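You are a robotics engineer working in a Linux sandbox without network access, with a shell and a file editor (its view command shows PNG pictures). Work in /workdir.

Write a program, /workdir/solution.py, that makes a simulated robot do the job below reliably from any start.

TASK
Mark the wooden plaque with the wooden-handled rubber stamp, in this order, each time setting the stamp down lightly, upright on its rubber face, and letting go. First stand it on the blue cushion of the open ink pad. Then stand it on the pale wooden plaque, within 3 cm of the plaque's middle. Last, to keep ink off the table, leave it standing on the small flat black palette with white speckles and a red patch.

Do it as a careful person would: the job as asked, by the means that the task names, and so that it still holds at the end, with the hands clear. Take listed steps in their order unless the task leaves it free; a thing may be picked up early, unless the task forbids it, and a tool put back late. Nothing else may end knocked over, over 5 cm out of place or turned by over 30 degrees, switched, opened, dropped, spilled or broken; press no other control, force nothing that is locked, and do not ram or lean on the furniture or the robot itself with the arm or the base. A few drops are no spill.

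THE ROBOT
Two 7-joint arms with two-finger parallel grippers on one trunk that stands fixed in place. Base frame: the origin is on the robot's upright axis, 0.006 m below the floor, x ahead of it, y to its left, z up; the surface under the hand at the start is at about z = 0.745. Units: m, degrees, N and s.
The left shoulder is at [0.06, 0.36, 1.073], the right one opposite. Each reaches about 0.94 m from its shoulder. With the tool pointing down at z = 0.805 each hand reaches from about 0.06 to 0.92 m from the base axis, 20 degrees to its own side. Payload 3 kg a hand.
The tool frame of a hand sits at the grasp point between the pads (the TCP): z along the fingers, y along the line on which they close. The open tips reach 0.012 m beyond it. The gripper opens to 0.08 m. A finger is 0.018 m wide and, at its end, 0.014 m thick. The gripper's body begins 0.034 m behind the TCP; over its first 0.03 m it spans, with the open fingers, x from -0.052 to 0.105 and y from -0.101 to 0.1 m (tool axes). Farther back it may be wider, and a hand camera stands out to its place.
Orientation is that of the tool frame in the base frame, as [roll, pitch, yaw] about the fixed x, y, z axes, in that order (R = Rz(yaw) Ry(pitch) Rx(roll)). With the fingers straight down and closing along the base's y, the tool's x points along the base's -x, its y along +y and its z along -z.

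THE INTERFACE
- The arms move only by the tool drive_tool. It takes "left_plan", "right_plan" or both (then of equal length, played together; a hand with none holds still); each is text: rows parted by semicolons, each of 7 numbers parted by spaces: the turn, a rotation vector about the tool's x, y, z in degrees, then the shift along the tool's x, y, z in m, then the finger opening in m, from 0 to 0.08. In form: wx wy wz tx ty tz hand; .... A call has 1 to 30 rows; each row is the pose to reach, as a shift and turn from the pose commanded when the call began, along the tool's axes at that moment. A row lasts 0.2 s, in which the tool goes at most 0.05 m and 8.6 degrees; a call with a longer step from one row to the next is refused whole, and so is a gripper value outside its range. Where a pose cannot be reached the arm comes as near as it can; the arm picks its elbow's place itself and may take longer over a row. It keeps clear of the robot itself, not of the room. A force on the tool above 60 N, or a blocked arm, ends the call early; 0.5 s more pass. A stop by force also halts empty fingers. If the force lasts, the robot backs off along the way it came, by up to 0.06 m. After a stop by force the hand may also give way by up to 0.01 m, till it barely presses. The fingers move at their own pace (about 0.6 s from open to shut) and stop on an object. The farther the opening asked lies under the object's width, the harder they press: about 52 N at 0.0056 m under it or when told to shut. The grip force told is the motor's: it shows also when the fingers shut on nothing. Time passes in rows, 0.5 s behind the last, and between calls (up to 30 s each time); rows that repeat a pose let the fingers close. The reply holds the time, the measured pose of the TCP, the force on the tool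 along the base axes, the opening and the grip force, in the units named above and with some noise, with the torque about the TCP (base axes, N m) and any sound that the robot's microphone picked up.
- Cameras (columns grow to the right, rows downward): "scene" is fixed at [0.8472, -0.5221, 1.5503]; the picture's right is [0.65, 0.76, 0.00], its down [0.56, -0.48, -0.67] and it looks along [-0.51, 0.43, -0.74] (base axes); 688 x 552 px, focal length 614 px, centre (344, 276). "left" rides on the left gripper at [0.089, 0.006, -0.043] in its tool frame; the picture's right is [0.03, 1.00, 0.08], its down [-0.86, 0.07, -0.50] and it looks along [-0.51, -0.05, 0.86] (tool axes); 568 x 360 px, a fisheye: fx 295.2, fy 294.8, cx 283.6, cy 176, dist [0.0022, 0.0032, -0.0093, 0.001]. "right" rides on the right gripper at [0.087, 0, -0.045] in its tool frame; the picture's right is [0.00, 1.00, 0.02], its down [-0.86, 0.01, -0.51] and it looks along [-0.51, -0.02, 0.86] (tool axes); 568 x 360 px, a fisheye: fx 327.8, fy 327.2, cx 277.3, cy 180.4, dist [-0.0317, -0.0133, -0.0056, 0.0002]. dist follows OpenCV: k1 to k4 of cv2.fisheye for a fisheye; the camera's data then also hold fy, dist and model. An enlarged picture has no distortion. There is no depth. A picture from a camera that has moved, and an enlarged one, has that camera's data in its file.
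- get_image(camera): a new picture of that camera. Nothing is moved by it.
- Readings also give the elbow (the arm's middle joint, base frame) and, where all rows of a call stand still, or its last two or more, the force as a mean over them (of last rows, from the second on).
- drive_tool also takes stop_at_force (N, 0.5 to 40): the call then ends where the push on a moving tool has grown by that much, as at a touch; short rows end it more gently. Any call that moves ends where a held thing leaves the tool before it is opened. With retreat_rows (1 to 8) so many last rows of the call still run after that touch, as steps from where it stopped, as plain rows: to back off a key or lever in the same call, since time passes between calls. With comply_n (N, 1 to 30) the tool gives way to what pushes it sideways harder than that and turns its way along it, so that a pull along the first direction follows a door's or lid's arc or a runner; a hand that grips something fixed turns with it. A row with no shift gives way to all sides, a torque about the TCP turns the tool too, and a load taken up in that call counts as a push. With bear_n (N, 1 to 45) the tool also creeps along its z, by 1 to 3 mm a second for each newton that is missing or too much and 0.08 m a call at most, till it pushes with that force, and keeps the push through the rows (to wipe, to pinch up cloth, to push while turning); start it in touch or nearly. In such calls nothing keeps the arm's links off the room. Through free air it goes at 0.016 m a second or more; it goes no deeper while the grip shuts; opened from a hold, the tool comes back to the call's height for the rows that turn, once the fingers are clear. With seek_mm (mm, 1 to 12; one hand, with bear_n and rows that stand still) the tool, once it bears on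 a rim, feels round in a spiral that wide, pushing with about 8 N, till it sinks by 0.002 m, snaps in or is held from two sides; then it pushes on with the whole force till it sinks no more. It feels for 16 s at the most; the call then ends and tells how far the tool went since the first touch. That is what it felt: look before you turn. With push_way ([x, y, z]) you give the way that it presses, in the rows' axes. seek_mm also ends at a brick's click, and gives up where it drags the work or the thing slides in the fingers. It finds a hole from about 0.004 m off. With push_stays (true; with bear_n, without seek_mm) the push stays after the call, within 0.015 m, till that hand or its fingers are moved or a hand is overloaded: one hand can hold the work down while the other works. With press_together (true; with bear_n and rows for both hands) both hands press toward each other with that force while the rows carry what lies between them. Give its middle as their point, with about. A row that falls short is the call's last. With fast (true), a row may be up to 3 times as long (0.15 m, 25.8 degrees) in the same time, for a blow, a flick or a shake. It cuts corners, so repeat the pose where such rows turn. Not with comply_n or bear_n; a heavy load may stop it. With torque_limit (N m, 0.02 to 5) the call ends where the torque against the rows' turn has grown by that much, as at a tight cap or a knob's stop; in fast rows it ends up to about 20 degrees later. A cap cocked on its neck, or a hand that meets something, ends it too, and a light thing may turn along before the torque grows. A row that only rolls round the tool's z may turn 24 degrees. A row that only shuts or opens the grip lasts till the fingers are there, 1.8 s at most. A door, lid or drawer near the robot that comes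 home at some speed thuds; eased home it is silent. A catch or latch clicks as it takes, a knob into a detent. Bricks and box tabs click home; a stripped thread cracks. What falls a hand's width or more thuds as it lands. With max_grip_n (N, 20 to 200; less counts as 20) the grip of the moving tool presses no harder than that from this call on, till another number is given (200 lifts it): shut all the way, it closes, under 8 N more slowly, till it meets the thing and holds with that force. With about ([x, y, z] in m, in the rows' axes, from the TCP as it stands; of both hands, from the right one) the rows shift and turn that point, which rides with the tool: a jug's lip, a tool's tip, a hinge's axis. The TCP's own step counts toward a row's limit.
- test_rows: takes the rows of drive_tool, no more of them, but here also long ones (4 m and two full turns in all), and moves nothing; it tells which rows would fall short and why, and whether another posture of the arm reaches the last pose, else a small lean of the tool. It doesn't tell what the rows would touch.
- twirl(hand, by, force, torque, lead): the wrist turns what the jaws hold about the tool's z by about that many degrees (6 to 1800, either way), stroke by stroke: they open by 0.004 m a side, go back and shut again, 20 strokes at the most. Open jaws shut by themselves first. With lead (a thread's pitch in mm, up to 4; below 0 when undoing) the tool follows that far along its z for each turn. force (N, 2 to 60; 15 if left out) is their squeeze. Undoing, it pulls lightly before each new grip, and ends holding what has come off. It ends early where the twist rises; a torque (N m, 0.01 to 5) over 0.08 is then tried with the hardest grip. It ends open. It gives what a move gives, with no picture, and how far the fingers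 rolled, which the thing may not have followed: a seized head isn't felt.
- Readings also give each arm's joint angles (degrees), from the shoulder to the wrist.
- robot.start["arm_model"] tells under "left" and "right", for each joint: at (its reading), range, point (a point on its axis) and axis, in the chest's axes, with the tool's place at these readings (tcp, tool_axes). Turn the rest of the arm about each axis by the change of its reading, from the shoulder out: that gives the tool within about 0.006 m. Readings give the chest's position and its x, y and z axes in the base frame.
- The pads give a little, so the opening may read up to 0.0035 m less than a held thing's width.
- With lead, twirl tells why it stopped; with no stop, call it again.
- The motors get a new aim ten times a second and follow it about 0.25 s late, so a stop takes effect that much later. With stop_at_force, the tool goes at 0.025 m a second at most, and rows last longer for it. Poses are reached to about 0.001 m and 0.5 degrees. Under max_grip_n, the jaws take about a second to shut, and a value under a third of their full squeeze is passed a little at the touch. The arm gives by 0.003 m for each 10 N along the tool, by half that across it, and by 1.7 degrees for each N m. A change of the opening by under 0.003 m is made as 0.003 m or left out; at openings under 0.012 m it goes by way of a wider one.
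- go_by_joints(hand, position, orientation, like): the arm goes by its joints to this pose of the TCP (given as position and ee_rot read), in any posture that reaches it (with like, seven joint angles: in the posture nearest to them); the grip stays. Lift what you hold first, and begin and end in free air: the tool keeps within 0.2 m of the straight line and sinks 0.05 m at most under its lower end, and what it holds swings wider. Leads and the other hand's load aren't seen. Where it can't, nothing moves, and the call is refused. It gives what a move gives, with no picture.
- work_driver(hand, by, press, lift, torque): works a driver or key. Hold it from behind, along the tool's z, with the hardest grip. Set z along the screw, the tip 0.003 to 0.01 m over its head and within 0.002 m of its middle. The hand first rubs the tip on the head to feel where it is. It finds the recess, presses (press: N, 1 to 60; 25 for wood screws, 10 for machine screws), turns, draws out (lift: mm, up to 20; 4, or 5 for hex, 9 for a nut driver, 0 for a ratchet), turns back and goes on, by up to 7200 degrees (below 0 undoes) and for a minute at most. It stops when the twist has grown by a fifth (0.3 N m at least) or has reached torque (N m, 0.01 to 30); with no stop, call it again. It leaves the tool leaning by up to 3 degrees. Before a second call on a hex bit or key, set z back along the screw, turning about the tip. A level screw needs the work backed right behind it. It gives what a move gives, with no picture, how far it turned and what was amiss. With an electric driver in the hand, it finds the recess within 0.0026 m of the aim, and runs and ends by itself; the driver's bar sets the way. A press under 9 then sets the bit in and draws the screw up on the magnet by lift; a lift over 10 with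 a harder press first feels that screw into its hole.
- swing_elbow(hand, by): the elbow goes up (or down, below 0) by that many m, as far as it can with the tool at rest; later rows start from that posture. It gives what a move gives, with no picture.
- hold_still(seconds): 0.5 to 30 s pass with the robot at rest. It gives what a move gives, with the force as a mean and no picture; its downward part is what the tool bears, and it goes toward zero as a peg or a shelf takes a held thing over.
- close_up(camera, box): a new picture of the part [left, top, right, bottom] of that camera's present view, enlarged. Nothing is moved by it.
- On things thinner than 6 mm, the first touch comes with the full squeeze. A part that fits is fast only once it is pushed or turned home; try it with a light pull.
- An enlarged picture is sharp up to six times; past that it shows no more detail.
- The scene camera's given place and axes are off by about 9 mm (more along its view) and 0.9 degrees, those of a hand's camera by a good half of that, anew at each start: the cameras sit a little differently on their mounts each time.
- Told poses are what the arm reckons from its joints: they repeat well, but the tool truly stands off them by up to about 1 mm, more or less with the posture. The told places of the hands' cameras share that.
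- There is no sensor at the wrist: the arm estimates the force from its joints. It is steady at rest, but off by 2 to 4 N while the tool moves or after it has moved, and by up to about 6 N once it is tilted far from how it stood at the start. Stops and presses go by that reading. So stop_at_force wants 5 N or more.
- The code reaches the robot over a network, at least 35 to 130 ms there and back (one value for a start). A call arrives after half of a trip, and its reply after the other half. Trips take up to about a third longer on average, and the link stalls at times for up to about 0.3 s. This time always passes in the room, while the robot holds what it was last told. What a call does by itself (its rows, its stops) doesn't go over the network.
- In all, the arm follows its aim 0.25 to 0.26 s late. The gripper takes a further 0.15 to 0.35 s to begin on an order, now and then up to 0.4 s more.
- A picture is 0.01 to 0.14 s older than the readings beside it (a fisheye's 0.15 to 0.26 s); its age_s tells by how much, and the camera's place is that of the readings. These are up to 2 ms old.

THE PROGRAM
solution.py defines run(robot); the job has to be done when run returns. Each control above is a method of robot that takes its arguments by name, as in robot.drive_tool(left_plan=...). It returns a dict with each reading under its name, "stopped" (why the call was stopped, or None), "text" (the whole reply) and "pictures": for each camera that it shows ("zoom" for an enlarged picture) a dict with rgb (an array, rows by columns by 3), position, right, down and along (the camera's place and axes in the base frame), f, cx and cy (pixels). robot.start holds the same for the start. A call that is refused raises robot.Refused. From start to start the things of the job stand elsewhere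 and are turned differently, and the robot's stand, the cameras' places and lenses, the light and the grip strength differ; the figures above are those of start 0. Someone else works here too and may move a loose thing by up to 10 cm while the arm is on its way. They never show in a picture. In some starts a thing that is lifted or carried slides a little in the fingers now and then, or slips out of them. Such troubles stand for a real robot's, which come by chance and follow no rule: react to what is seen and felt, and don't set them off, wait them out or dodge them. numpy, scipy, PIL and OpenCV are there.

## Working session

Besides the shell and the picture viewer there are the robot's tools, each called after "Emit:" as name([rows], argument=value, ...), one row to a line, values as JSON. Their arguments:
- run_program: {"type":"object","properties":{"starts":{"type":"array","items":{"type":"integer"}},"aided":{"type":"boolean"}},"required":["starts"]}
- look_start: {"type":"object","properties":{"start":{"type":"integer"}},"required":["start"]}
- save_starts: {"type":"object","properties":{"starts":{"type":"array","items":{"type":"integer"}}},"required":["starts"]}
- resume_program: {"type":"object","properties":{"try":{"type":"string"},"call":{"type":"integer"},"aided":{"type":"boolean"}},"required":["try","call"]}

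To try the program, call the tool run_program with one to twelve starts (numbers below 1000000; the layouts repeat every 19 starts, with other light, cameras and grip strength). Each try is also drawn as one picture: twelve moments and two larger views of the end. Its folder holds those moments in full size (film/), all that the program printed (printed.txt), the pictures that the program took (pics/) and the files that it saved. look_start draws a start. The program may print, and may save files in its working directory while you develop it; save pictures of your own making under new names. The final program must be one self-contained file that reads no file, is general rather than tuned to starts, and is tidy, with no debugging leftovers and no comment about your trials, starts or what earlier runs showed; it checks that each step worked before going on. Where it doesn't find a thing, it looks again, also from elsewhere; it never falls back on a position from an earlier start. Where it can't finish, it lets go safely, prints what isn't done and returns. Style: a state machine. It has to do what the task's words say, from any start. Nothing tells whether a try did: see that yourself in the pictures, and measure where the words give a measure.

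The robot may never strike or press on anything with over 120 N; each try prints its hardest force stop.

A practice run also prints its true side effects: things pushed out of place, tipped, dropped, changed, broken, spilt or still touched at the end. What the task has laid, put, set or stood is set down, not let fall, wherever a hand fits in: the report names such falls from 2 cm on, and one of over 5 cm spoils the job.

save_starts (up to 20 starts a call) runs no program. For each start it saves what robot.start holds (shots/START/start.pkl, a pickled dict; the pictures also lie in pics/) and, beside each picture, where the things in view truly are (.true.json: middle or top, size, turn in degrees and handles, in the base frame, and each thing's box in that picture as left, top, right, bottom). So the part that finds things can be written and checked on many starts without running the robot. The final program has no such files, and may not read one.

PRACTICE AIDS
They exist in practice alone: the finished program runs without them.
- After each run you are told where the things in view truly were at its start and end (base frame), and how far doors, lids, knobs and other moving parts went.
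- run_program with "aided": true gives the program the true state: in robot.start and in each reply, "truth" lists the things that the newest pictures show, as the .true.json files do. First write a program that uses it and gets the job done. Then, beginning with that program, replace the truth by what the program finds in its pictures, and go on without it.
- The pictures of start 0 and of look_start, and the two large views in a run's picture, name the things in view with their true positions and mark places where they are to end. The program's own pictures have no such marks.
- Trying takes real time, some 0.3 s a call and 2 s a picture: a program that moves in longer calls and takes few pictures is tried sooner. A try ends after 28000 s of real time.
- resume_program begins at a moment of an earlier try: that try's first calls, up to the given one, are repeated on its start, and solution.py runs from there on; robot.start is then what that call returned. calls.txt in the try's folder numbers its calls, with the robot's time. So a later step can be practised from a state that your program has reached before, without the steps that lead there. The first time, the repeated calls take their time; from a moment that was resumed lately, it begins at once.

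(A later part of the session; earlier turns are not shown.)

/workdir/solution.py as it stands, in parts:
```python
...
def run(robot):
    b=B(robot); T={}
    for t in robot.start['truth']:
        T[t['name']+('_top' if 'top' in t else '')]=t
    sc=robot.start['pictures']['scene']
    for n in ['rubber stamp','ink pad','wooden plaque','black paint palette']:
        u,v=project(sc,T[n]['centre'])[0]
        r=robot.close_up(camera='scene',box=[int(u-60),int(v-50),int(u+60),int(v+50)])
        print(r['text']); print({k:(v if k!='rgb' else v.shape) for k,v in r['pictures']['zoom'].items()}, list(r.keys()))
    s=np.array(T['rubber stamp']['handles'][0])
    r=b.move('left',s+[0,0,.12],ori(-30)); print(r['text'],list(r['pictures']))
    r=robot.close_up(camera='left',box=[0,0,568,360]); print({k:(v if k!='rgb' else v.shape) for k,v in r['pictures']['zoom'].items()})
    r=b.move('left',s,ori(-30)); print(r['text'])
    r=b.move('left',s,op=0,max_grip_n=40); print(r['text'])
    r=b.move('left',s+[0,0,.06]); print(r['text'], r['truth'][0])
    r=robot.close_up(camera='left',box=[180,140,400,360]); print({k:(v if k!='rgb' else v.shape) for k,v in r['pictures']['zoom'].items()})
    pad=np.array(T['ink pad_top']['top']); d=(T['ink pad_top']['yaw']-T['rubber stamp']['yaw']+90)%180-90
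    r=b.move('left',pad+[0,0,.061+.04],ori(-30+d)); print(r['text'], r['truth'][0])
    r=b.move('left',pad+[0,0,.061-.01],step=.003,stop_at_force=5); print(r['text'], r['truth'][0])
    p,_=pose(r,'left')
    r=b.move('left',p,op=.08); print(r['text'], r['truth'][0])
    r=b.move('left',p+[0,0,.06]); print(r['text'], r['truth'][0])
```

```bash
cd /workdir/runs/002_start3; ls . pics; cut -c1-250 calls.txt; grep -v -E '^(right|chest|left_elbow|left_ft)' printed.txt | cut -c1-600 | head -70
```

```text
.:
calls.txt
film
film.png
pics
printed.txt
solution.py

pics:
000_left.json
000_left.png
000_right.json
000_right.png
000_scene.json
000_scene.png
001_zoom.json
001_zoom.png
002_zoom.json
002_zoom.png
003_zoom.json
003_zoom.png
004_zoom.json
004_zoom.png
006_zoom.json
006_zoom.png
011_zoom.json
011_zoom.png
1 0.1 s close_up
2 0.2 s close_up
3 0.3 s close_up
4 0.3 s close_up
5 2.7 s drive_tool
6 2.8 s close_up
7 3.6 s drive_tool
8 4.9 s drive_tool
9 5.7 s drive_tool
10 5.8 s close_up
11 8.4 s drive_tool
12 12.7 s drive_tool
13 14.1 s drive_tool
14 15.1 s drive_tool
5.52 times; it has an f, cx and cy of its own
{'position': array([1.0627, 0.1264, 1.3999]), 'right': array([-0.1797,  0.9837,  0.    ]), 'down': array([ 0.6893,  0.1259, -0.7134]), 'along': array([-0.7018, -0.1282, -0.7007]), 'f': 3531.5, 'cx': 653.1, 'cy': 265.0, 'age_s': 0.017, 'rgb': (552, 688, 3)} ['stopped', 'text', '5.52 times; it has an f, cx and cy of its own', 'truth', 'pictures']
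5.52 times; it has an f, cx and cy of its own
{'position': array([1.0627, 0.1264, 1.3999]), 'right': array([-0.1797,  0.9837,  0.    ]), 'down': array([ 0.6893,  0.1259, -0.7134]), 'along': array([-0.7018, -0.1282, -0.7007]), 'f': 3531.5, 'cx': -130.7, 'cy': -403.0, 'age_s': 0.03, 'rgb': (552, 688, 3)} ['stopped', 'text', '5.52 times; it has an f, cx and cy of its own', 'truth', 'pictures']
5.52 times; it has an f, cx and cy of its own
{'position': array([1.0627, 0.1264, 1.3999]), 'right': array([-0.1797,  0.9837,  0.    ]), 'down': array([ 0.6893,  0.1259, -0.7134]), 'along': array([-0.7018, -0.1282, -0.7007]), 'f': 3531.5, 'cx': 1116.8, 'cy': -16.6, 'age_s': 0.031, 'rgb': (552, 688, 3)} ['stopped', 'text', '5.52 times; it has an f, cx and cy of its own', 'truth', 'pictures']
5.52 times; it has an f, cx and cy of its own
{'position': array([1.0627, 0.1264, 1.3999]), 'right': array([-0.1797,  0.9837,  0.    ]), 'down': array([ 0.6893,  0.1259, -0.7134]), 'along': array([-0.7018, -0.1282, -0.7007]), 'f': 3531.5, 'cx': 774.6, 'cy': -778.3, 'age_s': 0.021, 'rgb': (552, 688, 3)} ['stopped', 'text', '5.52 times; it has an f, cx and cy of its own', 'truth', 'pictures']
clock: 2.7
left_position: [0.4507, -0.0611, 0.9114]
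left_ee_rot: [-179.6, 0.0, 150.6]
left_force: [0.5, 5.0, -1.5]
left_opening: 0.0801
left_grip_force: 0.0
left_joint angles: [25.2, 18.1, 22.3, 121.6, -9.6, 41.8, 24.2]
left joints allow a turn about the tool's z of: [160.0, -80.0]
{'position': array([ 0.3661, -0.0191,  0.9598]), 'right': array([ 0.5588,  0.8288, -0.0305]), 'down': array([ 0.6759, -0.4338,  0.5959]), 'along': array([ 0.4806, -0.3535, -0.8025]), 'f': 132.4, 'cx': 283.8, 'cy': 283.8, 'age_s': 0.221, 'rgb': (568, 568, 3)}
clock: 3.6
left_position: [0.4507, -0.0613, 0.9114]
left_ee_rot: [-179.4, 0.1, 150.6]
left_force: [0.4, 4.7, -1.5]
left_opening: 0.0801
left_grip_force: 0.1
left_joint angles: [25.1, 18.1, 22.3, 121.7, -9.4, 41.6, 24.1]
left hand out of reach, approached as far as the arm can: row 1 (row 1: the arm would meet the other arm; short by 0.04 m and 0.0 degrees)
left joints allow a turn about the tool's z of: [160.0, -80.0]
clock: 4.9
left_position: [0.4503, -0.0616, 0.9111]
left_ee_rot: [-179.6, 0.0, 150.2]
left_force: [-0.1, 4.7, -1.2]
left_opening: 0.0519
left_grip_force: 0.0
left_joint angles: [25.2, 18.2, 22.3, 121.7, -9.6, 41.7, 23.9]
left hand out of reach, approached as far as the arm can: row 1 (row 1: the arm would meet the other arm; short by 0.04 m and 0.0 degrees)
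left joints allow a turn about the tool's z of: [160.0, -80.0]
clock: 5.7
left_position: [0.4499, -0.0623, 0.9112]
left_ee_rot: [-179.7, 0.1, 150.5]
left_force: [-0.3, 3.9, -1.4]
left_opening: 0.024
left_grip_force: 0.0
left_joint angles: [25.3, 18.2, 22.2, 121.6, -9.8, 41.7, 24.4]
left hand out of reach, approached as far as the arm can: row 1 (row 1: the arm would meet the other arm; short by 0.03 m and 0.0 degrees)
left joints allow a turn about the tool's z of: [160.0, -80.0]
{'position': array([ 0.3654, -0.0195,  0.9593]), 'right': array([ 0.561 ,  0.8274, -0.0275]), 'down': array([ 0.6734, -0.4368,  0.5964]), 'along': array([ 0.4814, -0.3531, -0.8022]), 'f': 651.7, 'cx': 249.3, 'cy': 102.3, 'age_s': 0.222, 'rgb': (568, 568, 3)}
clock: 8.4
left_position: [0.6311, 0.1627, 0.8484]
left_ee_rot: [179.8, 0.0, -164.3]
left_force: [-0.4, 0.1, -0.2]
left_opening: 0.0
left_grip_force: 32.9
left_joint angles: [2.4, 29.2, 17.0, 115.1, -13.7, 37.8, 43.9]
left joints allow a turn about the tool's z of: [280.0, -120.0]
clock: 12.7
left_position: [0.6291, 0.1636, 0.7965]
left_ee_rot: [179.7, 0.2, -164.4]
left_force: [0.2, 0.0, 1.2]
left_opening: 0.0
left_grip_force: 32.9
left_joint angles: [4.3, 35.0, 14.5, 114.6, -16.3, 32.3, 45.6]
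left joints allow a turn about the tool's z of: [280.0, -120.0]
clock: 14.1
left_position: [0.6291, 0.1636, 0.7965]
left_ee_rot: [179.7, 0.2, -164.4]
left_force: [0.2, 0.0, 1.1]
left_mean force: [0.25, -0.02, 1.17]
left_opening: 0.0799
left_grip_force: 0.2
left_joint angles: [4.3, 35.0, 14.5, 114.6, -16.3, 32.3, 45.6]
left joints allow a turn about the tool's z of: [280.0, -120.0]
```

View /workdir/runs/002_start3/film.png

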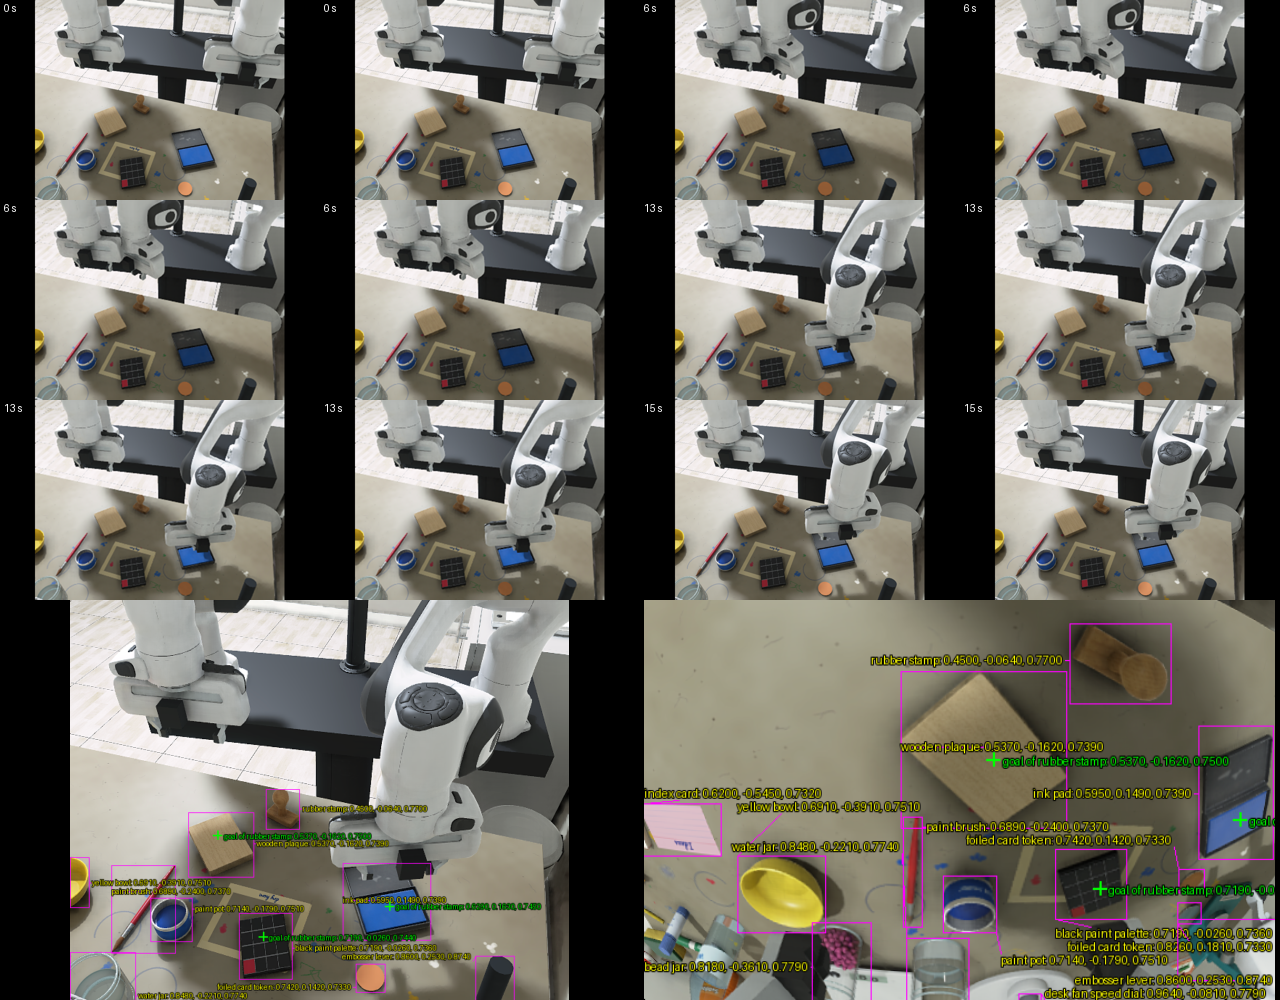

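```bash
cd /workdir; cat > dev/mont.py <<'EOF'
import sys,cv2,numpy as np,os
def mont(ims,out,cols=3,w=450,labels=None):
    h=max(int(im.shape[0]*w/im.shape[1]) for im in ims)
    T=[]
    for i,im in enumerate(ims):
        t=np.zeros((h,w,3),np.uint8); r=cv2.resize(im,(w,int(im.shape[0]*w/im.shape[1])),interpolation=cv2.INTER_AREA if w<im.shape[1] else cv2.INTER_LINEAR); t[:r.shape[0]]=r
        if labels: cv2.putText(t,labels[i],(3,13),0,.45,(0,255,255),1)
        T.append(t)
    while len(T)%cols: T.append(np.zeros((h,w,3),np.uint8))
    cv2.imwrite(out,np.vstack([np.hstack(T[i:i+cols]) for i in range(0,len(T),cols)]))
if __name__=='__main__':
    fs=sys.argv[3:]
    mont([cv2.imread(f) for f in fs],'/workdir/dev/v.png',int(sys.argv[1]),int(sys.argv[2]),[os.path.basename(f)[:-4] for f in fs])
EOF
python dev/mont.py 3 450 runs/002_start3/pics/*zoom.png
```

```text
(no output)
```

View /workdir/dev/v.png

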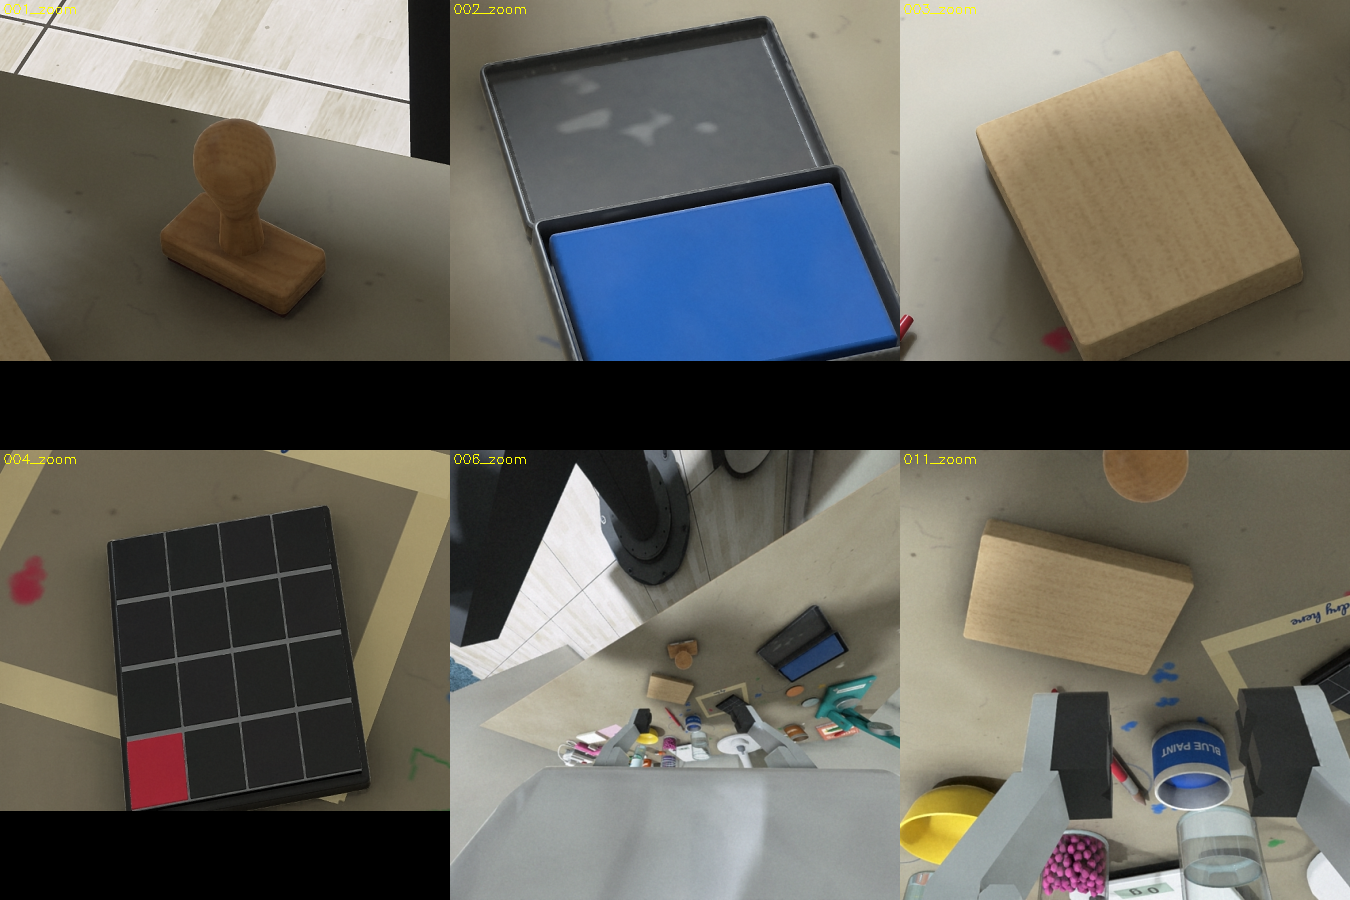

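```bash
cd /workdir; df -h . | tail -1; free -g | head -2; cat > dev/aided1.py <<'EOF'
import numpy as np, cv2, pickle
from scipy.spatial.transform import Rotation as Rot
def ori(head,tilt=0):
    return Rot.from_euler('ZY',[head,-tilt],degrees=True).as_matrix()@np.diag([-1.,1,-1])
def project(c,P):
    d=np.atleast_2d(P)-c['position']; x=d@c['right']; y=d@c['down']; z=d@c['along']
    if c.get('model')=='fisheye':
        r=np.hypot(x,y); th=np.arctan2(r,z); k=c['dist']; td=th*(1+k[0]*th**2+k[1]*th**4+k[2]*th**6+k[3]*th**8)
        return np.stack([c['cx']+c['f']*td*x/r,c['cy']+c['fy']*td*y/r],-1)
    return np.stack([c['cx']+c['f']*x/z,c['cy']+c.get('fy',c['f'])*y/z],-1)
SH={'left':np.array([.06,.36]),'right':np.array([.06,-.36])}
PARK={'left':[.36,.37,1.12,0,0],'right':[.30,-.56,1.12,-35,0]}
class B:
    def __init__(s,robot):
        s.r=robot; s.last=robot.start; s.op={'left':.08,'right':.08}; s.log=[]; s.T={}
        s.p={h:np.array([*robot.start[h+'_position'],0,0.]) for h in s.op}; s.tr(robot.start)
    def tr(s,r):
        for t in r.get('truth',[]):
            n=t['name']+('_top' if 'top' in t else ''); o=s.T.get(n)
            if o and n in('ink pad','wooden plaque','black paint palette','paint pot') and np.linalg.norm(np.subtract(o['centre'],t['centre']))>.004: print('MOVED',n,o['centre'],t['centre'],o['yaw'],t['yaw'],s.last['clock'])
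            s.T[n]=t
    def pose(s,h): return np.array(s.last[h+'_position']), Rot.from_euler('xyz',s.last[h+'_ee_rot'],degrees=True).as_matrix()
    def move(s,h,goal,op=None,step=.035,rest=0,tag='',**kw):
        if op is not None: s.op[h]=op
        a=s.p[h]; goal=np.array(goal,float); d=goal-a
        n=int(max(1,np.ceil(np.linalg.norm(d[3:])/7),np.ceil(np.linalg.norm(d[:3])/step)))
        P=[a+d*k/n for k in range(1,n+1)]+[goal]*rest
        for i in range(0,len(P),30):
            p0,R0=s.pose(h)
            rows=';'.join(' '.join('%.5f'%v for v in [*Rot.from_matrix(R0.T@ori(*q[3:])).as_rotvec(degrees=True),*(R0.T@(q[:3]-p0)),s.op[h]]) for q in P[i:i+30])
            r=s.last=s.r.drive_tool(**{h+'_plan':rows},**kw); s.tr(r)
            ex=[l for l in r['text'].split('\n') if not l.startswith(('left_','right_','chest','clock')) and 'joints allow' not in l]
            p1,R1=s.pose(h); e=Rot.from_matrix(R1@np.diag([-1.,1,-1])).as_euler('ZYX',degrees=True)
            mid=(P[i][3]+P[min(i+29,len(P)-1)][3])/2
            s.p[h]=np.array([*p1,mid+(e[0]-mid+180)%360-180,-e[1]])
            print(tag,h,r['clock'],np.round(goal,3),'err',np.round((s.p[h]-goal)*[1e3,1e3,1e3,1,1],1),'F',r[h+'_force'],'op',r[h+'_opening'],r[h+'_grip_force'],'q',r[h+'_joint angles'],r['stopped'] or '',ex or '')
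            if r['stopped'] or ex: break
        return r
    def pic(s,cam,tag,box=None):
        r=s.r.get_image(camera=cam) if box is None else s.r.close_up(camera=cam,box=[int(v) for v in box])
        p=list(r['pictures'].values())[0]; s.tr(r)
        s.log.append(dict(cam=cam,tag=tag,zoom=box is not None,pic={k:v for k,v in p.items() if k!='rgb'},sum=int(p['rgb'].sum()),truth=r.get('truth'),T=dict(s.T),read={k:v for k,v in s.last.items() if k not in('pictures','truth','arm_model','text')}))
        return p
    def zoom(s,cam,p,P,rad,tag):
        u,v=project(p,P)[0]; H,W=p['rgb'].shape[:2]; r=min(p['f']*rad/np.linalg.norm(P-p['position']),H/2)
        u=np.clip(u,r,W-r); v=np.clip(v,r,H-r)
        return s.pic(cam,tag,[u-r,v-r,u+r,v+r])
def az(h,p): d=p[:2]-SH[h]; return np.degrees(np.arctan2(d[1],d[0]))
def run(robot):
    b=B(robot)
    try: job(b)
    finally: pickle.dump(b.log,open('log.pkl','wb'))
def job(b):
    for h in SH: b.move(h,PARK[h],tag='park')
    sc=b.pic('scene','survey'); b.zoom('scene',sc,np.array([.6,0,.74]),.22,'calib')
    for h,sg in(('left',1),('right',-1)):
        for p in([.46,.22,.99,-50,0],[.42,.10,1.0,0,10],[.55,.06,1.0,-5,-22],[.48,-.02,.97,40,0]):
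            b.move(h,np.array(p)*[1,sg,1,sg,1],rest=2,tag='cal'); b.pic(h,'calib')
        b.move(h,PARK[h],rest=2,tag='park'); b.pic(h,'park')
    z0=b.T['rubber stamp']['foot_top_z'][0]
    for name,top in(('ink pad_top',.014),('wooden plaque',.016),('black paint palette',.0095)):
      for attempt in range(4):
        def tgt(): t=b.T[name]; return np.array(t.get('top',t.get('centre'))),t['yaw']+(90 if 'pal' in name else 0)
        st=b.T['rubber stamp']; print('STAMP',st)
        s=np.array(st['handles'][0]); t,ty=tgt()
        far={h:max(np.linalg.norm(s[:2]-SH[h]),np.linalg.norm(t[:2]-SH[h])) for h in SH}
        h=min(far,key=far.get); o='left' if h=='right' else 'right'
        if np.linalg.norm(b.p[o][:3]-PARK[o][:3])>.02: b.move(o,PARK[o],tag='park')
        if st['tilt']>10:
            b.move(h,PARK[h]); sc=b.pic('scene','fallen'); b.zoom('scene',sc,np.array(st['centre']),.09,'fallen')
            for d in(-40,40):
                b.move(h,[*st['centre'][:2],z0+.17,az(h,s)+d,0],rest=2); b.pic(h,'fallen')
            print('FALLEN'); return
        tilt=float(np.clip((far[h]-.76)*300,0,32))
        h0,h1=az(h,s),az(h,t)
        if tilt<5:
            h0*=.5;h1*=.5
            d=(ty-st['yaw']-(h1-h0)+90)%180-90; h0-=d*.6; h1+=d*.4
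        rel=st['yaw']-h0
        b.move(h,[*s[:2],s[2]+.10,h0,tilt],op=.08,rest=2,tag='hover'); p=b.pic(h,'hover'); b.zoom('scene',sc,s-[0,0,.02],.09,'hover')
        if np.linalg.norm(s-b.T['rubber stamp']['handles'][0])>.004: print('STAMP MOVED hover'); continue
        b.move(h,[*s[:2],s[2]-.004,h0,tilt],step=.02,rest=1,tag='down'); b.pic(h,'around')
        if np.linalg.norm(s-b.T['rubber stamp']['handles'][0])>.004: print('STAMP MOVED down'); b.move(h,b.p[h]+[0,0,.1,0,0]); continue
        b.move(h,b.p[h],op=0,max_grip_n=40,tag='grip')
        ok=True
        for tag,g in(('lift',lambda:[*s[:2],z0+.057+.07,h0,tilt]),('carry',lambda:[*tgt()[0][:2],z0+.057+.07,h1,tilt]),('low',lambda:[*tgt()[0][:2],z0+top+.057+.02,h1,tilt])):
            r=b.move(h,g(),step=.025,rest=2,tag=tag); b.pic(h,tag); print('   ',b.T['rubber stamp'])
            if r[h+'_opening']<.015 or r['stopped']: ok=False;break
        if not ok:
            print('LOST'); b.move(h,b.p[h]+[0,0,.06,0,0],op=.08,rest=3); b.pic(h,'lost'); b.pic('scene','lost'); continue
        b.move(h,[*tgt()[0][:2],z0+top+.057-.006,h1,tilt],step=.0009,stop_at_force=5,tag='touch')
        b.move(h,b.p[h],op=.08,tag='open')
        b.move(h,b.p[h]+[0,0,.1,0,0],rest=2,tag='up'); b.pic(h,'placed'); print('PLACED',name,b.T['rubber stamp'],tgt())
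        break
    b.move(h,PARK[h],tag='park'); b.pic('scene','end')
EOF
cp dev/aided1.py solution.py
```

```text
/dev/vda        252G  1.4G   80G   2% /
               total        used        free      shared  buff/cache   available
Mem:               3           0           3           0           0           3
```

Emit:
run_program(starts=[3,5,12], aided=true)

```text
start 3: the program ran to its end; ended at 105 s after 75 calls; force stops 0; side effects: none; picture: runs/003_start3/film.png
truly, at the start (base frame, m): rubber stamp middle [0.45, -0.064, 0.77], turned -113.0 degrees; ink pad top [0.629, 0.163, 0.745], turned 113.0 degrees; wooden plaque middle [0.537, -0.162, 0.739], turned -140.0 degrees; black paint palette middle [0.719, -0.026, 0.736], turned -69.0 degrees; ink pad middle [0.595, 0.149, 0.739], turned 113.0 degrees; paint brush middle [0.689, -0.24, 0.737], turned -9.0 degrees; paint pot middle [0.714, -0.179, 0.751], turned -118.0 degrees; embosser lever middle [0.86, 0.253, 0.874], turned to -65.0 degrees (shut -65.0, open 0.0); foiled card token middle [0.742, 0.142, 0.733], turned -74.0 degrees; yellow bowl middle [0.691, -0.391, 0.751], turned -63.0 degrees; foiled card token middle [0.826, 0.181, 0.733], turned -87.0 degrees; water jar middle [0.848, -0.221, 0.774], turned -63.0 degrees; bead jar middle [0.818, -0.361, 0.779], turned -55.0 degrees; index card middle [0.62, -0.545, 0.732], its own corners [[0.586, -0.479, 0.732], [0.578, -0.606, 0.732], [0.654, -0.611, 0.732], [0.661, -0.484, 0.732]], 100% lying open
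truly, at the end (base frame, m): rubber stamp middle [0.718, -0.027, 0.78], turned -158.0 degrees; ink pad top [0.629, 0.163, 0.746], turned 113.0 degrees; wooden plaque middle [0.537, -0.162, 0.739], turned -140.0 degrees; black paint palette middle [0.719, -0.026, 0.736], turned -69.0 degrees
truly, parts that move: embosser lever turns from -65 (shut) to 0 (open) degrees: -65 at the start, -65 to -65 on the way, -65 at the end; desk fan vanes turns from 0 (shut) to 180 (open) degrees: 0 at the start, 0 to 0 on the way, 0 at the end; desk fan speed dial turns from 0 (shut) to 120 (open) degrees: 0 at the start, 0 to 0 on the way, 0 at the end; kitchen scale tare button slides from 0 (shut) to 2 (open) mm: -0 at the start, -0 to -0 on the way, -0 at the end
32.4, 20.9, 25.5, -16.4]  
grip right 88.5 [ 0.538 -0.163  0.804 24.    -0.2  ] err [ 0.1 -0.2 -0.1 -0.1  0. ] F [-0.3, -0.7, 0.1] op 0.0488 0.0 q [45.7, 25.2, -21.0, 132.4, 20.9, 25.5, -16.4]  
lift right 90.6 [ 0.538 -0.163  0.858 23.943  0.   ] err [-0.5 -0.2 -0.   0.1  0.1] F [-0.8, -0.7, -2.4] op 0.0255 34.1 q [48.8, 17.2, -25.2, 134.1, 14.2, 30.9, -11.7]  
    {'name': 'rubber stamp', 'centre': [0.537, -0.165, 0.817], 'size': [0.062, 0.032, 0.078], 'yaw': -139.0, 'tilt': 1, 'foot_top_z': [0.778, 0.857], 'handles': [[0.537, -0.165, 0.839]]}
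carry right 93.7 [ 0.719 -0.026  0.858  4.943  0.   ] err [ 0.7 -0.3 -0.7 -0.   0.1] F [-1.2, -0.7, -1.5] op 0.0255 34.2 q [43.2, 51.1, -22.7, 76.6, 20.8, 56.4, 11.7]  
    {'name': 'rubber stamp', 'centre': [0.719, -0.028, 0.817], 'size': [0.062, 0.032, 0.078], 'yaw': -158.0, 'tilt': 1, 'foot_top_z': [0.778, 0.856], 'handles': [[0.719, -0.027, 0.839]]}
low right 95.1 [ 0.719 -0.026  0.818  4.943  0.   ] err [ 0.5  0.4  2.5 -0.  -0.1] F [-0.3, 0.6, 3.8] op 0.0257 34.3 q [42.1, 54.5, -21.1, 75.9, 21.7, 53.5, 11.3]  
    {'name': 'rubber stamp', 'centre': [0.719, -0.026, 0.779], 'size': [0.062, 0.032, 0.078], 'yaw': -158.0, 'tilt': 0, 'foot_top_z': [0.74, 0.818], 'handles': [[0.719, -0.026, 0.801]]}
touch right 96.8 [ 0.719 -0.026  0.792  4.943  0.   ] err [ 0.5  0.5 28.5 -0.  -0.1] F [0.3, 0.5, 0.6] op 0.0257 33.5 q [42.1, 54.5, -21.1, 75.8, 21.6, 53.6, 11.3] stopped in row 5 (right hand): the force on the tool changed by as much as was asked; the commanded pose now lies on the row's line, as far along as the tool got ["stopped in row 5 (right hand): the force on the tool changed by as much as was asked; the commanded pose now lies on the row's line, as far along as the tool got"]
open right 98.2 [ 0.72  -0.026  0.82   4.9   -0.1  ] err [-0.5 -0.5  0.1  0.   0. ] F [-0.1, 0.9, -0.9] op 0.0799 0.2 q [42.3, 54.5, -21.2, 76.0, 21.4, 53.6, 11.5]  
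up right 99.8 [ 0.719 -0.026  0.92   4.9   -0.1  ] err [-0.6 -0.2 -0.1  0.   0. ] F [-1.3, -1.0, -0.5] op 0.0799 0.2 q [43.1, 45.6, -22.7, 76.2, 18.1, 61.9, 13.0]  
PLACED black paint palette {'name': 'rubber stamp', 'centre': [0.718, -0.027, 0.78], 'size': [0.062, 0.032, 0.078], 'yaw': -158.0, 'tilt': 0, 'foot_top_z': [0.741, 0.819], 'handles': [[0.718, -0.027, 0.801]]} (array([ 0.719, -0.026,  0.736]), 21.0)
park right 104.7 [  0.3   -0.56   1.12 -35.     0.  ] err [-0.2  0.6  0.7 -0.1 -0.1] F [1.4, 0.3, -0.4] op 0.0799 0.0 q [11.3, -60.2, -37.8, 149.1, -32.1, 85.8, 27.9]

start 5: the program ran to its end; ended at 120 s after 86 calls; force stops 0; side effects: none; picture: runs/003_start5/film.png
truly, at the start (base frame, m): rubber stamp middle [0.618, -0.05, 0.774], turned -101.0 degrees; ink pad top [0.609, 0.294, 0.749], turned -97.0 degrees; wooden plaque middle [0.572, -0.342, 0.743], turned 57.0 degrees; black paint palette middle [0.689, -0.089, 0.74], turned 149.0 degrees; embosser lever middle [0.895, 0.213, 0.878], turned to -65.0 degrees (shut -65.0, open 0.0); ink pad middle [0.645, 0.29, 0.743], turned -97.0 degrees; foiled card token middle [0.72, 0.114, 0.737], turned -153.0 degrees; foiled card token middle [0.794, 0.086, 0.737], turned -80.0 degrees; yellow bowl middle [0.681, -0.428, 0.754], turned -107.0 degrees; paint pot middle [0.767, -0.212, 0.755], turned -132.0 degrees; paint brush middle [0.769, -0.284, 0.74], turned -11.0 degrees; varnish pot middle [0.987, 0.047, 0.757], turned -50.0 degrees
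truly, at the end (base frame, m): rubber stamp middle [0.689, -0.09, 0.783], turned -120.0 degrees; ink pad top [0.609, 0.294, 0.749], turned -97.0 degrees; wooden plaque middle [0.572, -0.342, 0.743], turned 57.0 degrees; black paint palette middle [0.689, -0.089, 0.74], turned 149.0 degrees
truly, parts that move: embosser lever turns from -65 (shut) to 0 (open) degrees: -65 at the start, -65 to -65 on the way, -65 at the end; desk fan speed dial turns from 0 (shut) to 120 (open) degrees: 0 at the start, 0 to 0 on the way, 0 at the end; desk fan vanes turns from 0 (shut) to 180 (open) degrees: 0 at the start, 0 to 0 on the way, 0 at the end; kitchen scale tare button slides from 0 (shut) to 2 (open) mm: -0 at the start, -0 to -0 on the way, -0 at the end
34.2, -12.5, 24.1, 17.9]  
grip right 101.0 [ 0.571 -0.342  0.808 -6.9   -0.1  ] err [ 0.2  0.2  0.1 -0.5  0.2] F [-0.9, 0.5, -0.2] op 0.0476 0.1 q [-12.8, 22.8, 13.2, 134.4, -12.1, 23.6, 17.8]  
lift right 103.1 [ 0.571 -0.342  0.862 -7.004  0.   ] err [ 0.4  0.3 -0.   0.  -0. ] F [-0.7, 0.5, -1.7] op 0.0299 33.1 q [-14.2, 15.0, 15.6, 135.1, -8.5, 30.8, 15.2]  
    {'name': 'rubber stamp', 'centre': [0.571, -0.342, 0.837], 'size': [0.062, 0.032, 0.078], 'yaw': -144.0, 'tilt': 0, 'foot_top_z': [0.798, 0.876], 'handles': [[0.571, -0.342, 0.859]]}
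carry right 106.5 [ 0.689 -0.089  0.862 16.996  0.   ] err [-0.8 -0.2  1.4 -0.1  0.4] F [-0.8, -0.3, -1.2] op 0.0299 32.9 q [6.2, 39.6, 19.8, 95.2, -16.6, 47.7, 16.1]  
    {'name': 'rubber stamp', 'centre': [0.688, -0.09, 0.838], 'size': [0.062, 0.032, 0.078], 'yaw': -120.0, 'tilt': 0, 'foot_top_z': [0.799, 0.877], 'handles': [[0.688, -0.09, 0.86]]}
low right 108.0 [ 0.689 -0.089  0.822 16.996  0.   ] err [-1.   0.  -0.2  0.3 -0.3] F [-0.7, -0.2, -0.1] op 0.0299 32.7 q [6.3, 44.4, 19.7, 93.9, -19.5, 45.5, 17.5]  
    {'name': 'rubber stamp', 'centre': [0.688, -0.09, 0.796], 'size': [0.062, 0.032, 0.078], 'yaw': -120.0, 'tilt': 1, 'foot_top_z': [0.757, 0.836], 'handles': [[0.688, -0.09, 0.818]]}
touch right 112.5 [ 0.689 -0.089  0.796 16.996  0.   ] err [ 0.5 -0.1 13.1  0.3 -0. ] F [-0.5, -0.1, -0.2] op 0.0299 33.0 q [6.6, 45.9, 19.2, 93.4, -19.9, 44.1, 17.6] stopped in row 20 (right hand): the force on the tool changed by as much as was asked; the commanded pose now lies on the row's line, as far along as the tool got ["stopped in row 20 (right hand): the force on the tool changed by as much as was asked; the commanded pose now lies on the row's line, as far along as the tool got"]
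open right 113.9 [ 0.69  -0.089  0.809 17.3   -0.   ] err [-0.1  0.1 -0.1  0.   0. ] F [-0.4, 0.2, -0.6] op 0.0795 0.2 q [6.7, 45.8, 19.2, 93.5, -19.9, 44.0, 17.6]  
up right 115.5 [ 0.689 -0.089  0.908 17.3    0.   ] err [-0.6 -0.7 -0.5  0.   0.1] F [0.1, 1.1, 0.3] op 0.0795 0.1 q [4.9, 36.0, 21.8, 94.3, -16.0, 52.8, 15.4]  
PLACED black paint palette {'name': 'rubber stamp', 'centre': [0.689, -0.09, 0.783], 'size': [0.062, 0.032, 0.078], 'yaw': -120.0, 'tilt': 0, 'foot_top_z': [0.744, 0.822], 'handles': [[0.689, -0.09, 0.805]]} (array([ 0.689, -0.089,  0.74 ]), 239.0)
park right 120.1 [  0.3   -0.56   1.12 -35.     0.  ] err [-0.8  1.   0.6 -0.1 -0.2] F [-1.2, 0.5, -0.7] op 0.0795 0.0 q [-32.3, -45.9, -6.0, 151.4, -4.6, 74.6, -0.2]

start 12: the program ran to its end; ended at 121 s after 75 calls; force stops 0; side effects: none; picture: runs/003_start12/film.png
truly, at the start (base frame, m): rubber stamp middle [0.616, -0.093, 0.771], turned -86.0 degrees; ink pad top [0.659, 0.343, 0.746], turned 95.0 degrees; wooden plaque middle [0.551, -0.332, 0.74], turned -83.0 degrees; black paint palette middle [0.773, 0.014, 0.737], turned 80.0 degrees; ink pad middle [0.623, 0.34, 0.74], turned 95.0 degrees; foiled card token middle [0.703, 0.2, 0.734], turned -50.0 degrees; embosser lever middle [0.862, 0.329, 0.875], turned to -65.0 degrees (shut -65.0, open 0.0); paint pot middle [0.733, -0.201, 0.752], turned -32.0 degrees; foiled card token middle [0.883, 0.261, 0.734], turned -106.0 degrees; yellow bowl middle [0.79, -0.348, 0.753], turned -110.0 degrees; bottle cap middle [0.888, -0.447, 0.906], turned -48.0 degrees; index card middle [0.743, -0.496, 0.733], its own corners [[0.7, -0.436, 0.733], [0.711, -0.563, 0.733], [0.787, -0.556, 0.733], [0.776, -0.429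, 0.733]], 100% lying open; water bottle middle [0.888, -0.447, 0.821], turned -48.0 degrees; varnish pot middle [0.973, 0.203, 0.755], turned -117.0 degrees; paint brush middle [0.856, -0.231, 0.738], turned 13.0 degrees; bead jar middle [0.904, -0.288, 0.78], turned -55.0 degrees
truly, at the end (base frame, m): rubber stamp middle [0.774, 0.015, 0.781], turned -113.0 degrees; ink pad top [0.659, 0.343, 0.746], turned 95.0 degrees; wooden plaque middle [0.551, -0.332, 0.74], turned -83.0 degrees; black paint palette middle [0.773, 0.014, 0.737], turned 80.0 degrees
truly, parts that move: embosser lever turns from -65 (shut) to 0 (open) degrees: -65 at the start, -65 to -65 on the way, -65 at the end; desk fan speed dial turns from 0 (shut) to 120 (open) degrees: 0 at the start, 0 to 0 on the way, 0 at the end; kitchen scale tare button slides from 0 (shut) to 2 (open) mm: -0 at the start, -0 to -0 on the way, -0 at the end; desk fan vanes turns from 0 (shut) to 180 (open) degrees: 0 at the start, 0 to 0 on the way, 0 at the end
3.3   13.5  ] err [0.1 0.  0.  0.  0. ] F [-0.8, 0.8, 1.2] op 0.0305 31.9 q [16.6, 21.3, -7.0, 144.0, 33.7, 1.6, -26.5]  
lift right 99.7 [ 0.551 -0.331  0.859  3.38  13.541] err [-0.1 -0.1  0.  -0.2 -0. ] F [-0.6, -0.9, -0.8] op 0.0305 32.0 q [29.1, 12.3, -21.8, 146.9, 22.3, 8.9, -16.6]  
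    {'name': 'rubber stamp', 'centre': [0.551, -0.331, 0.841], 'size': [0.062, 0.032, 0.078], 'yaw': -137.0, 'tilt': 0, 'foot_top_z': [0.802, 0.88], 'handles': [[0.551, -0.331, 0.863]]}
carry right 104.2 [7.7300e-01 1.4000e-02 8.5900e-01 2.7679e+01 1.3541e+01] err [-1.8  1.4  0.7  0.2  0.3] F [-1.3, 1.4, 0.2] op 0.0305 32.1 q [36.5, 55.6, -12.6, 69.2, 14.6, 42.8, -7.0]  
    {'name': 'rubber stamp', 'centre': [0.771, 0.016, 0.843], 'size': [0.062, 0.032, 0.078], 'yaw': -113.0, 'tilt': 0, 'foot_top_z': [0.803, 0.882], 'handles': [[0.771, 0.016, 0.864]]}
low right 105.6 [7.7300e-01 1.4000e-02 8.1800e-01 2.7679e+01 1.3541e+01] err [-0.5  0.1  0.1  0.2 -0. ] F [-1.2, 0.3, 1.1] op 0.0305 32.2 q [35.7, 60.2, -11.8, 67.1, 14.7, 40.6, -7.1]  
    {'name': 'rubber stamp', 'centre': [0.773, 0.015, 0.801], 'size': [0.062, 0.032, 0.078], 'yaw': -113.0, 'tilt': 0, 'foot_top_z': [0.762, 0.84], 'handles': [[0.773, 0.015, 0.823]]}
touch right 112.1 [7.7300e-01 1.4000e-02 7.9200e-01 2.7679e+01 1.3541e+01] err [ 0.5  0.2  5.7  0.2 -0. ] F [-1.2, 0.5, 0.8] op 0.0305 32.0 q [35.2, 62.6, -11.3, 65.6, 14.7, 39.5, -7.1] stopped in row 29 (right hand): the force on the tool changed by as much as was asked; the commanded pose now lies on the row's line, as far along as the tool got ["stopped in row 29 (right hand): the force on the tool changed by as much as was asked; the commanded pose now lies on the row's line, as far along as the tool got"]
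open right 113.7 [7.74e-01 1.40e-02 7.98e-01 2.79e+01 1.35e+01] err [ 0.  -0.2  0.  -0.4  0.2] F [-0.7, 0.6, 0.8] op 0.0797 0.1 q [35.6, 62.6, -11.7, 65.9, 14.5, 39.1, -6.4]  
up right 115.2 [7.74e-01 1.40e-02 8.98e-01 2.75e+01 1.37e+01] err [ 0.3 -0.4  0.4 -0.1 -0.2] F [-0.8, -0.1, 0.5] op 0.0797 0.0 q [35.9, 52.5, -12.3, 68.7, 13.0, 46.5, -5.8]  
PLACED black paint palette {'name': 'rubber stamp', 'centre': [0.774, 0.015, 0.781], 'size': [0.062, 0.032, 0.078], 'yaw': -113.0, 'tilt': 0, 'foot_top_z': [0.742, 0.82], 'handles': [[0.774, 0.015, 0.803]]} (array([0.773, 0.014, 0.737]), 170.0)
park right 120.5 [  0.3   -0.56   1.12 -35.     0.  ] err [ 2.7 -2.5  0.   0.4  0.1] F [0.3, 1.7, -0.4] op 0.0797 0.1 q [5.3, -55.9, -34.6, 149.3, -28.3, 82.2, 22.9]
```

```bash
cd /workdir; for s in 3 5 12; do echo == $s; grep -E "^(lift|carry|low|touch|MOVED|STAMP MOVED|LOST|PLACED|    )" runs/003_start$s/printed.txt | sed -E "s/'size.*'yaw'/yaw/; s/\{'name': 'rubber stamp', //; s/ q \[[^]]*\]//; s/\[[^]]*\] err/err/; s/, 'handles.*//; s/the force on the tool changed.*/touch/" | cut -c1-330; done
```

```text
== 3
lift left 44.6 err [ 0.4  0.9 -0.   0.3  0.2] F [-0.5, 0.4, -1.4] op 0.0297 33.7  
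    'centre': [0.45, -0.063, 0.827], yaw: -113.0, 'tilt': 0, 'foot_top_z': [0.788, 0.866]
carry left 48.1 err [ 0.1 -0.9  0.7 -0.2  0.2] F [-0.8, -1.4, -0.5] op 0.0297 32.8  
    'centre': [0.629, 0.162, 0.828], yaw: -67.0, 'tilt': 0, 'foot_top_z': [0.789, 0.867]
low left 49.6 err [ 0.   0.4 -0.5 -0.2 -0. ] F [0.2, 1.0, -0.9] op 0.0297 33.7  
    'centre': [0.629, 0.163, 0.791], yaw: -67.0, 'tilt': 0, 'foot_top_z': [0.752, 0.83]
touch left 52.5 err [ 0.3  0.4 19.7 -0.2 -0. ] F [0.5, 0.6, 0.5] op 0.0297 33.9 stopped in row 11 (left hand): touch
PLACED ink pad_top 'centre': [0.629, 0.163, 0.785], yaw: -67.0, 'tilt': 0, 'foot_top_z': [0.746, 0.824]
lift left 63.1 err [-0.2 -0.3  0.1 -0.1  0.1] F [0.0, 0.2, -1.0] op 0.0297 34.0  
    'centre': [0.629, 0.163, 0.837], yaw: -67.0, 'tilt': 0, 'foot_top_z': [0.798, 0.876]
carry left 67.0 err [ 1.4  0.   0.7  0.4 -0.1] F [-0.1, -0.2, -1.2] op 0.0297 33.2  
    'centre': [0.538, -0.162, 0.837], yaw: -139.0, 'tilt': 0, 'foot_top_z': [0.798, 0.877]
low left 68.5 err [-0.3 -0.6  0.1 -0.1  0.2] F [0.4, -0.5, -0.1] op 0.0297 33.8  
    'centre': [0.537, -0.163, 0.803], yaw: -140.0, 'tilt': 0, 'foot_top_z': [0.764, 0.842]
touch left 73.8 err [ 1.  -0.5  9.6 -0.1 -0.1] F [1.0, 0.3, 1.2] op 0.0297 32.9 stopped in row 24 (left hand): touch
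PLACED wooden plaque 'centre': [0.538, -0.163, 0.786], yaw: -140.0, 'tilt': 0, 'foot_top_z': [0.747, 0.825]
lift right 90.6 err [-0.5 -0.2 -0.   0.1  0.1] F [-0.8, -0.7, -2.4] op 0.0255 34.1  
    'centre': [0.537, -0.165, 0.817], yaw: -139.0, 'tilt': 1, 'foot_top_z': [0.778, 0.857]
carry right 93.7 err [ 0.7 -0.3 -0.7 -0.   0.1] F [-1.2, -0.7, -1.5] op 0.0255 34.2  
    'centre': [0.719, -0.028, 0.817], yaw: -158.0, 'tilt': 1, 'foot_top_z': [0.778, 0.856]
low right 95.1 err [ 0.5  0.4  2.5 -0.  -0.1] F [-0.3, 0.6, 3.8] op 0.0257 34.3  
    'centre': [0.719, -0.026, 0.779], yaw: -158.0, 'tilt': 0, 'foot_top_z': [0.74, 0.818]
touch right 96.8 err [ 0.5  0.5 28.5 -0.  -0.1] F [0.3, 0.5, 0.6] op 0.0257 33.5 stopped in row 5 (right hand): touch
PLACED black paint palette 'centre': [0.718, -0.027, 0.78], yaw: -158.0, 'tilt': 0, 'foot_top_z': [0.741, 0.819]
== 5
lift left 44.2 err [-0.1  0.2 -0.2 -0.2 -0. ] F [0.8, 0.3, 0.7] op 0.0 31.2  
    'centre': [0.618, -0.051, 0.774], yaw: -101.0, 'tilt': 0, 'foot_top_z': [0.735, 0.813]
LOST
lift left 52.6 err [-0.5  0.2  0.2 -0.1 -0. ] F [-0.9, -0.6, -1.3] op 0.0296 32.1  
    'centre': [0.617, -0.051, 0.83], yaw: -101.0, 'tilt': 0, 'foot_top_z': [0.791, 0.869]
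carry left 56.5 err [ 0.6  0.2 -0.7 -0.1 -0.2] F [-0.4, 0.0, -0.8] op 0.0296 32.5  
    'centre': [0.609, 0.294, 0.829], yaw: -97.0, 'tilt': 1, 'foot_top_z': [0.789, 0.868]
low left 57.9 err [ 0.2  0.4 -0.  -0.1  0.2] F [-1.5, 0.1, 2.7] op 0.0296 32.5  
    'centre': [0.609, 0.294, 0.794], yaw: -97.0, 'tilt': 0, 'foot_top_z': [0.755, 0.833]
touch left 60.5 err [ 0.1 -0.1 20.4 -0.1  0.2] F [-2.4, 0.3, 4.4] op 0.0296 32.8 stopped in row 10 (left hand): touch
PLACED ink pad_top 'centre': [0.609, 0.294, 0.788], yaw: -97.0, 'tilt': 0, 'foot_top_z': [0.749, 0.827]
lift right 79.0 err [ 0.1 -0.3 -0.3  0.2  0. ] F [-0.3, 0.1, -1.2] op 0.0299 33.3  
    'centre': [0.609, 0.292, 0.843], yaw: -96.0, 'tilt': 0, 'foot_top_z': [0.804, 0.883]
carry right 85.2 err [-2.2 -0.1  1.5 -0.  -0.1] F [-1.0, 0.3, -0.5] op 0.0299 32.7  
    'centre': [0.569, -0.342, 0.845], yaw: -145.0, 'tilt': 0, 'foot_top_z': [0.806, 0.884]
low right 86.7 err [ 1.   0.5 -0.1 -0.  -0.1] F [0.3, -0.4, -0.9] op 0.0299 32.8  
    'centre': [0.572, -0.342, 0.81], yaw: -145.0, 'tilt': 0, 'foot_top_z': [0.77, 0.849]
touch right 92.5 err [-0.1 -0.1  6.2 -0.2  0.2] F [-1.6, -1.0, 1.3] op 0.0299 33.0 stopped in row 26 (right hand): touch
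PLACED wooden plaque 'centre': [0.571, -0.342, 0.79], yaw: -145.0, 'tilt': 0, 'foot_top_z': [0.751, 0.829]
lift right 103.1 err [ 0.4  0.3 -0.   0.  -0. ] F [-0.7, 0.5, -1.7] op 0.0299 33.1  
    'centre': [0.571, -0.342, 0.837], yaw: -144.0, 'tilt': 0, 'foot_top_z': [0.798, 0.876]
carry right 106.5 err [-0.8 -0.2  1.4 -0.1  0.4] F [-0.8, -0.3, -1.2] op 0.0299 32.9  
    'centre': [0.688, -0.09, 0.838], yaw: -120.0, 'tilt': 0, 'foot_top_z': [0.799, 0.877]
low right 108.0 err [-1.   0.  -0.2  0.3 -0.3] F [-0.7, -0.2, -0.1] op 0.0299 32.7  
    'centre': [0.688, -0.09, 0.796], yaw: -120.0, 'tilt': 1, 'foot_top_z': [0.757, 0.836]
touch right 112.5 err [ 0.5 -0.1 13.1  0.3 -0. ] F [-0.5, -0.1, -0.2] op 0.0299 33.0 stopped in row 20 (right hand): touch
PLACED black paint palette 'centre': [0.689, -0.09, 0.783], yaw: -120.0, 'tilt': 0, 'foot_top_z': [0.744, 0.822]
== 12
lift left 45.9 err [ 0.4  0.5  0.1  0.2 -0.2] F [0.3, -1.3, -0.4] op 0.03 31.7  
    'centre': [0.616, -0.092, 0.841], yaw: -86.0, 'tilt': 1, 'foot_top_z': [0.802, 0.88]
carry left 50.5 err [ 0.  -0.4  2.1 -0.1  0.2] F [0.2, -1.8, -1.2] op 0.03 31.8  
    'centre': [0.658, 0.343, 0.843], yaw: -85.0, 'tilt': 0, 'foot_top_z': [0.804, 0.882]
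low left 52.0 err [ 0.3  0.1 -0.  -0.1 -0.1] F [1.4, -0.7, 0.1] op 0.03 31.5  
    'centre': [0.659, 0.343, 0.805], yaw: -85.0, 'tilt': 0, 'foot_top_z': [0.766, 0.844]
touch left 57.7 err [ 0.4 -0.2  6.5 -0.1 -0.1] F [0.9, -0.6, 1.3] op 0.03 31.7 stopped in row 25 (left hand): touch
PLACED ink pad_top 'centre': [0.659, 0.343, 0.785], yaw: -85.0, 'tilt': 0, 'foot_top_z': [0.746, 0.824]
lift left 67.9 err [-0.3 -1.   0.4  0.1  0.2] F [-0.1, -1.1, -0.5] op 0.0305 32.2  
    'centre': [0.658, 0.343, 0.842], yaw: -85.0, 'tilt': 0, 'foot_top_z': [0.803, 0.881]
carry left 74.5 err [-2.   1.2 -0.8 -0.2  0.1] F [1.6, -0.5, -0.2] op 0.0305 32.2  
    'centre': [0.549, -0.33, 0.841], yaw: -138.0, 'tilt': 0, 'foot_top_z': [0.802, 0.88]
low left 76.0 err [-0.5 -0.1  0.2 -0.2  0.1] F [1.9, -0.9, 0.1] op 0.0305 32.2  
    'centre': [0.551, -0.332, 0.808], yaw: -138.0, 'tilt': 0, 'foot_top_z': [0.769, 0.847]
touch left 82.6 err [-0.2  0.2  5.3  0.2  0.1] F [1.8, -1.4, 0.8] op 0.0305 31.7 stopped in row 30 (left hand): touch
PLACED wooden plaque 'centre': [0.551, -0.331, 0.787], yaw: -138.0, 'tilt': 0, 'foot_top_z': [0.748, 0.826]
lift right 99.7 err [-0.1 -0.1  0.  -0.2 -0. ] F [-0.6, -0.9, -0.8] op 0.0305 32.0  
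    'centre': [0.551, -0.331, 0.841], yaw: -137.0, 'tilt': 0, 'foot_top_z': [0.802, 0.88]
carry right 104.2 err [-1.8  1.4  0.7  0.2  0.3] F [-1.3, 1.4, 0.2] op 0.0305 32.1  
    'centre': [0.771, 0.016, 0.843], yaw: -113.0, 'tilt': 0, 'foot_top_z': [0.803, 0.882]
low right 105.6 err [-0.5  0.1  0.1  0.2 -0. ] F [-1.2, 0.3, 1.1] op 0.0305 32.2  
    'centre': [0.773, 0.015, 0.801], yaw: -113.0, 'tilt': 0, 'foot_top_z': [0.762, 0.84]
touch right 112.1 err [ 0.5  0.2  5.7  0.2 -0. ] F [-1.2, 0.5, 0.8] op 0.0305 32.0 stopped in row 29 (right hand): touch
PLACED black paint palette 'centre': [0.774, 0.015, 0.781], yaw: -113.0, 'tilt': 0, 'foot_top_z': [0.742, 0.82]
```

```bash
cd /workdir; ls runs/003_start3/pics/*.png | wc -l; python dev/mont.py 5 340 $(ls runs/003_start3/pics/*.png | sed -n 4,33p)
```

```text
37
```

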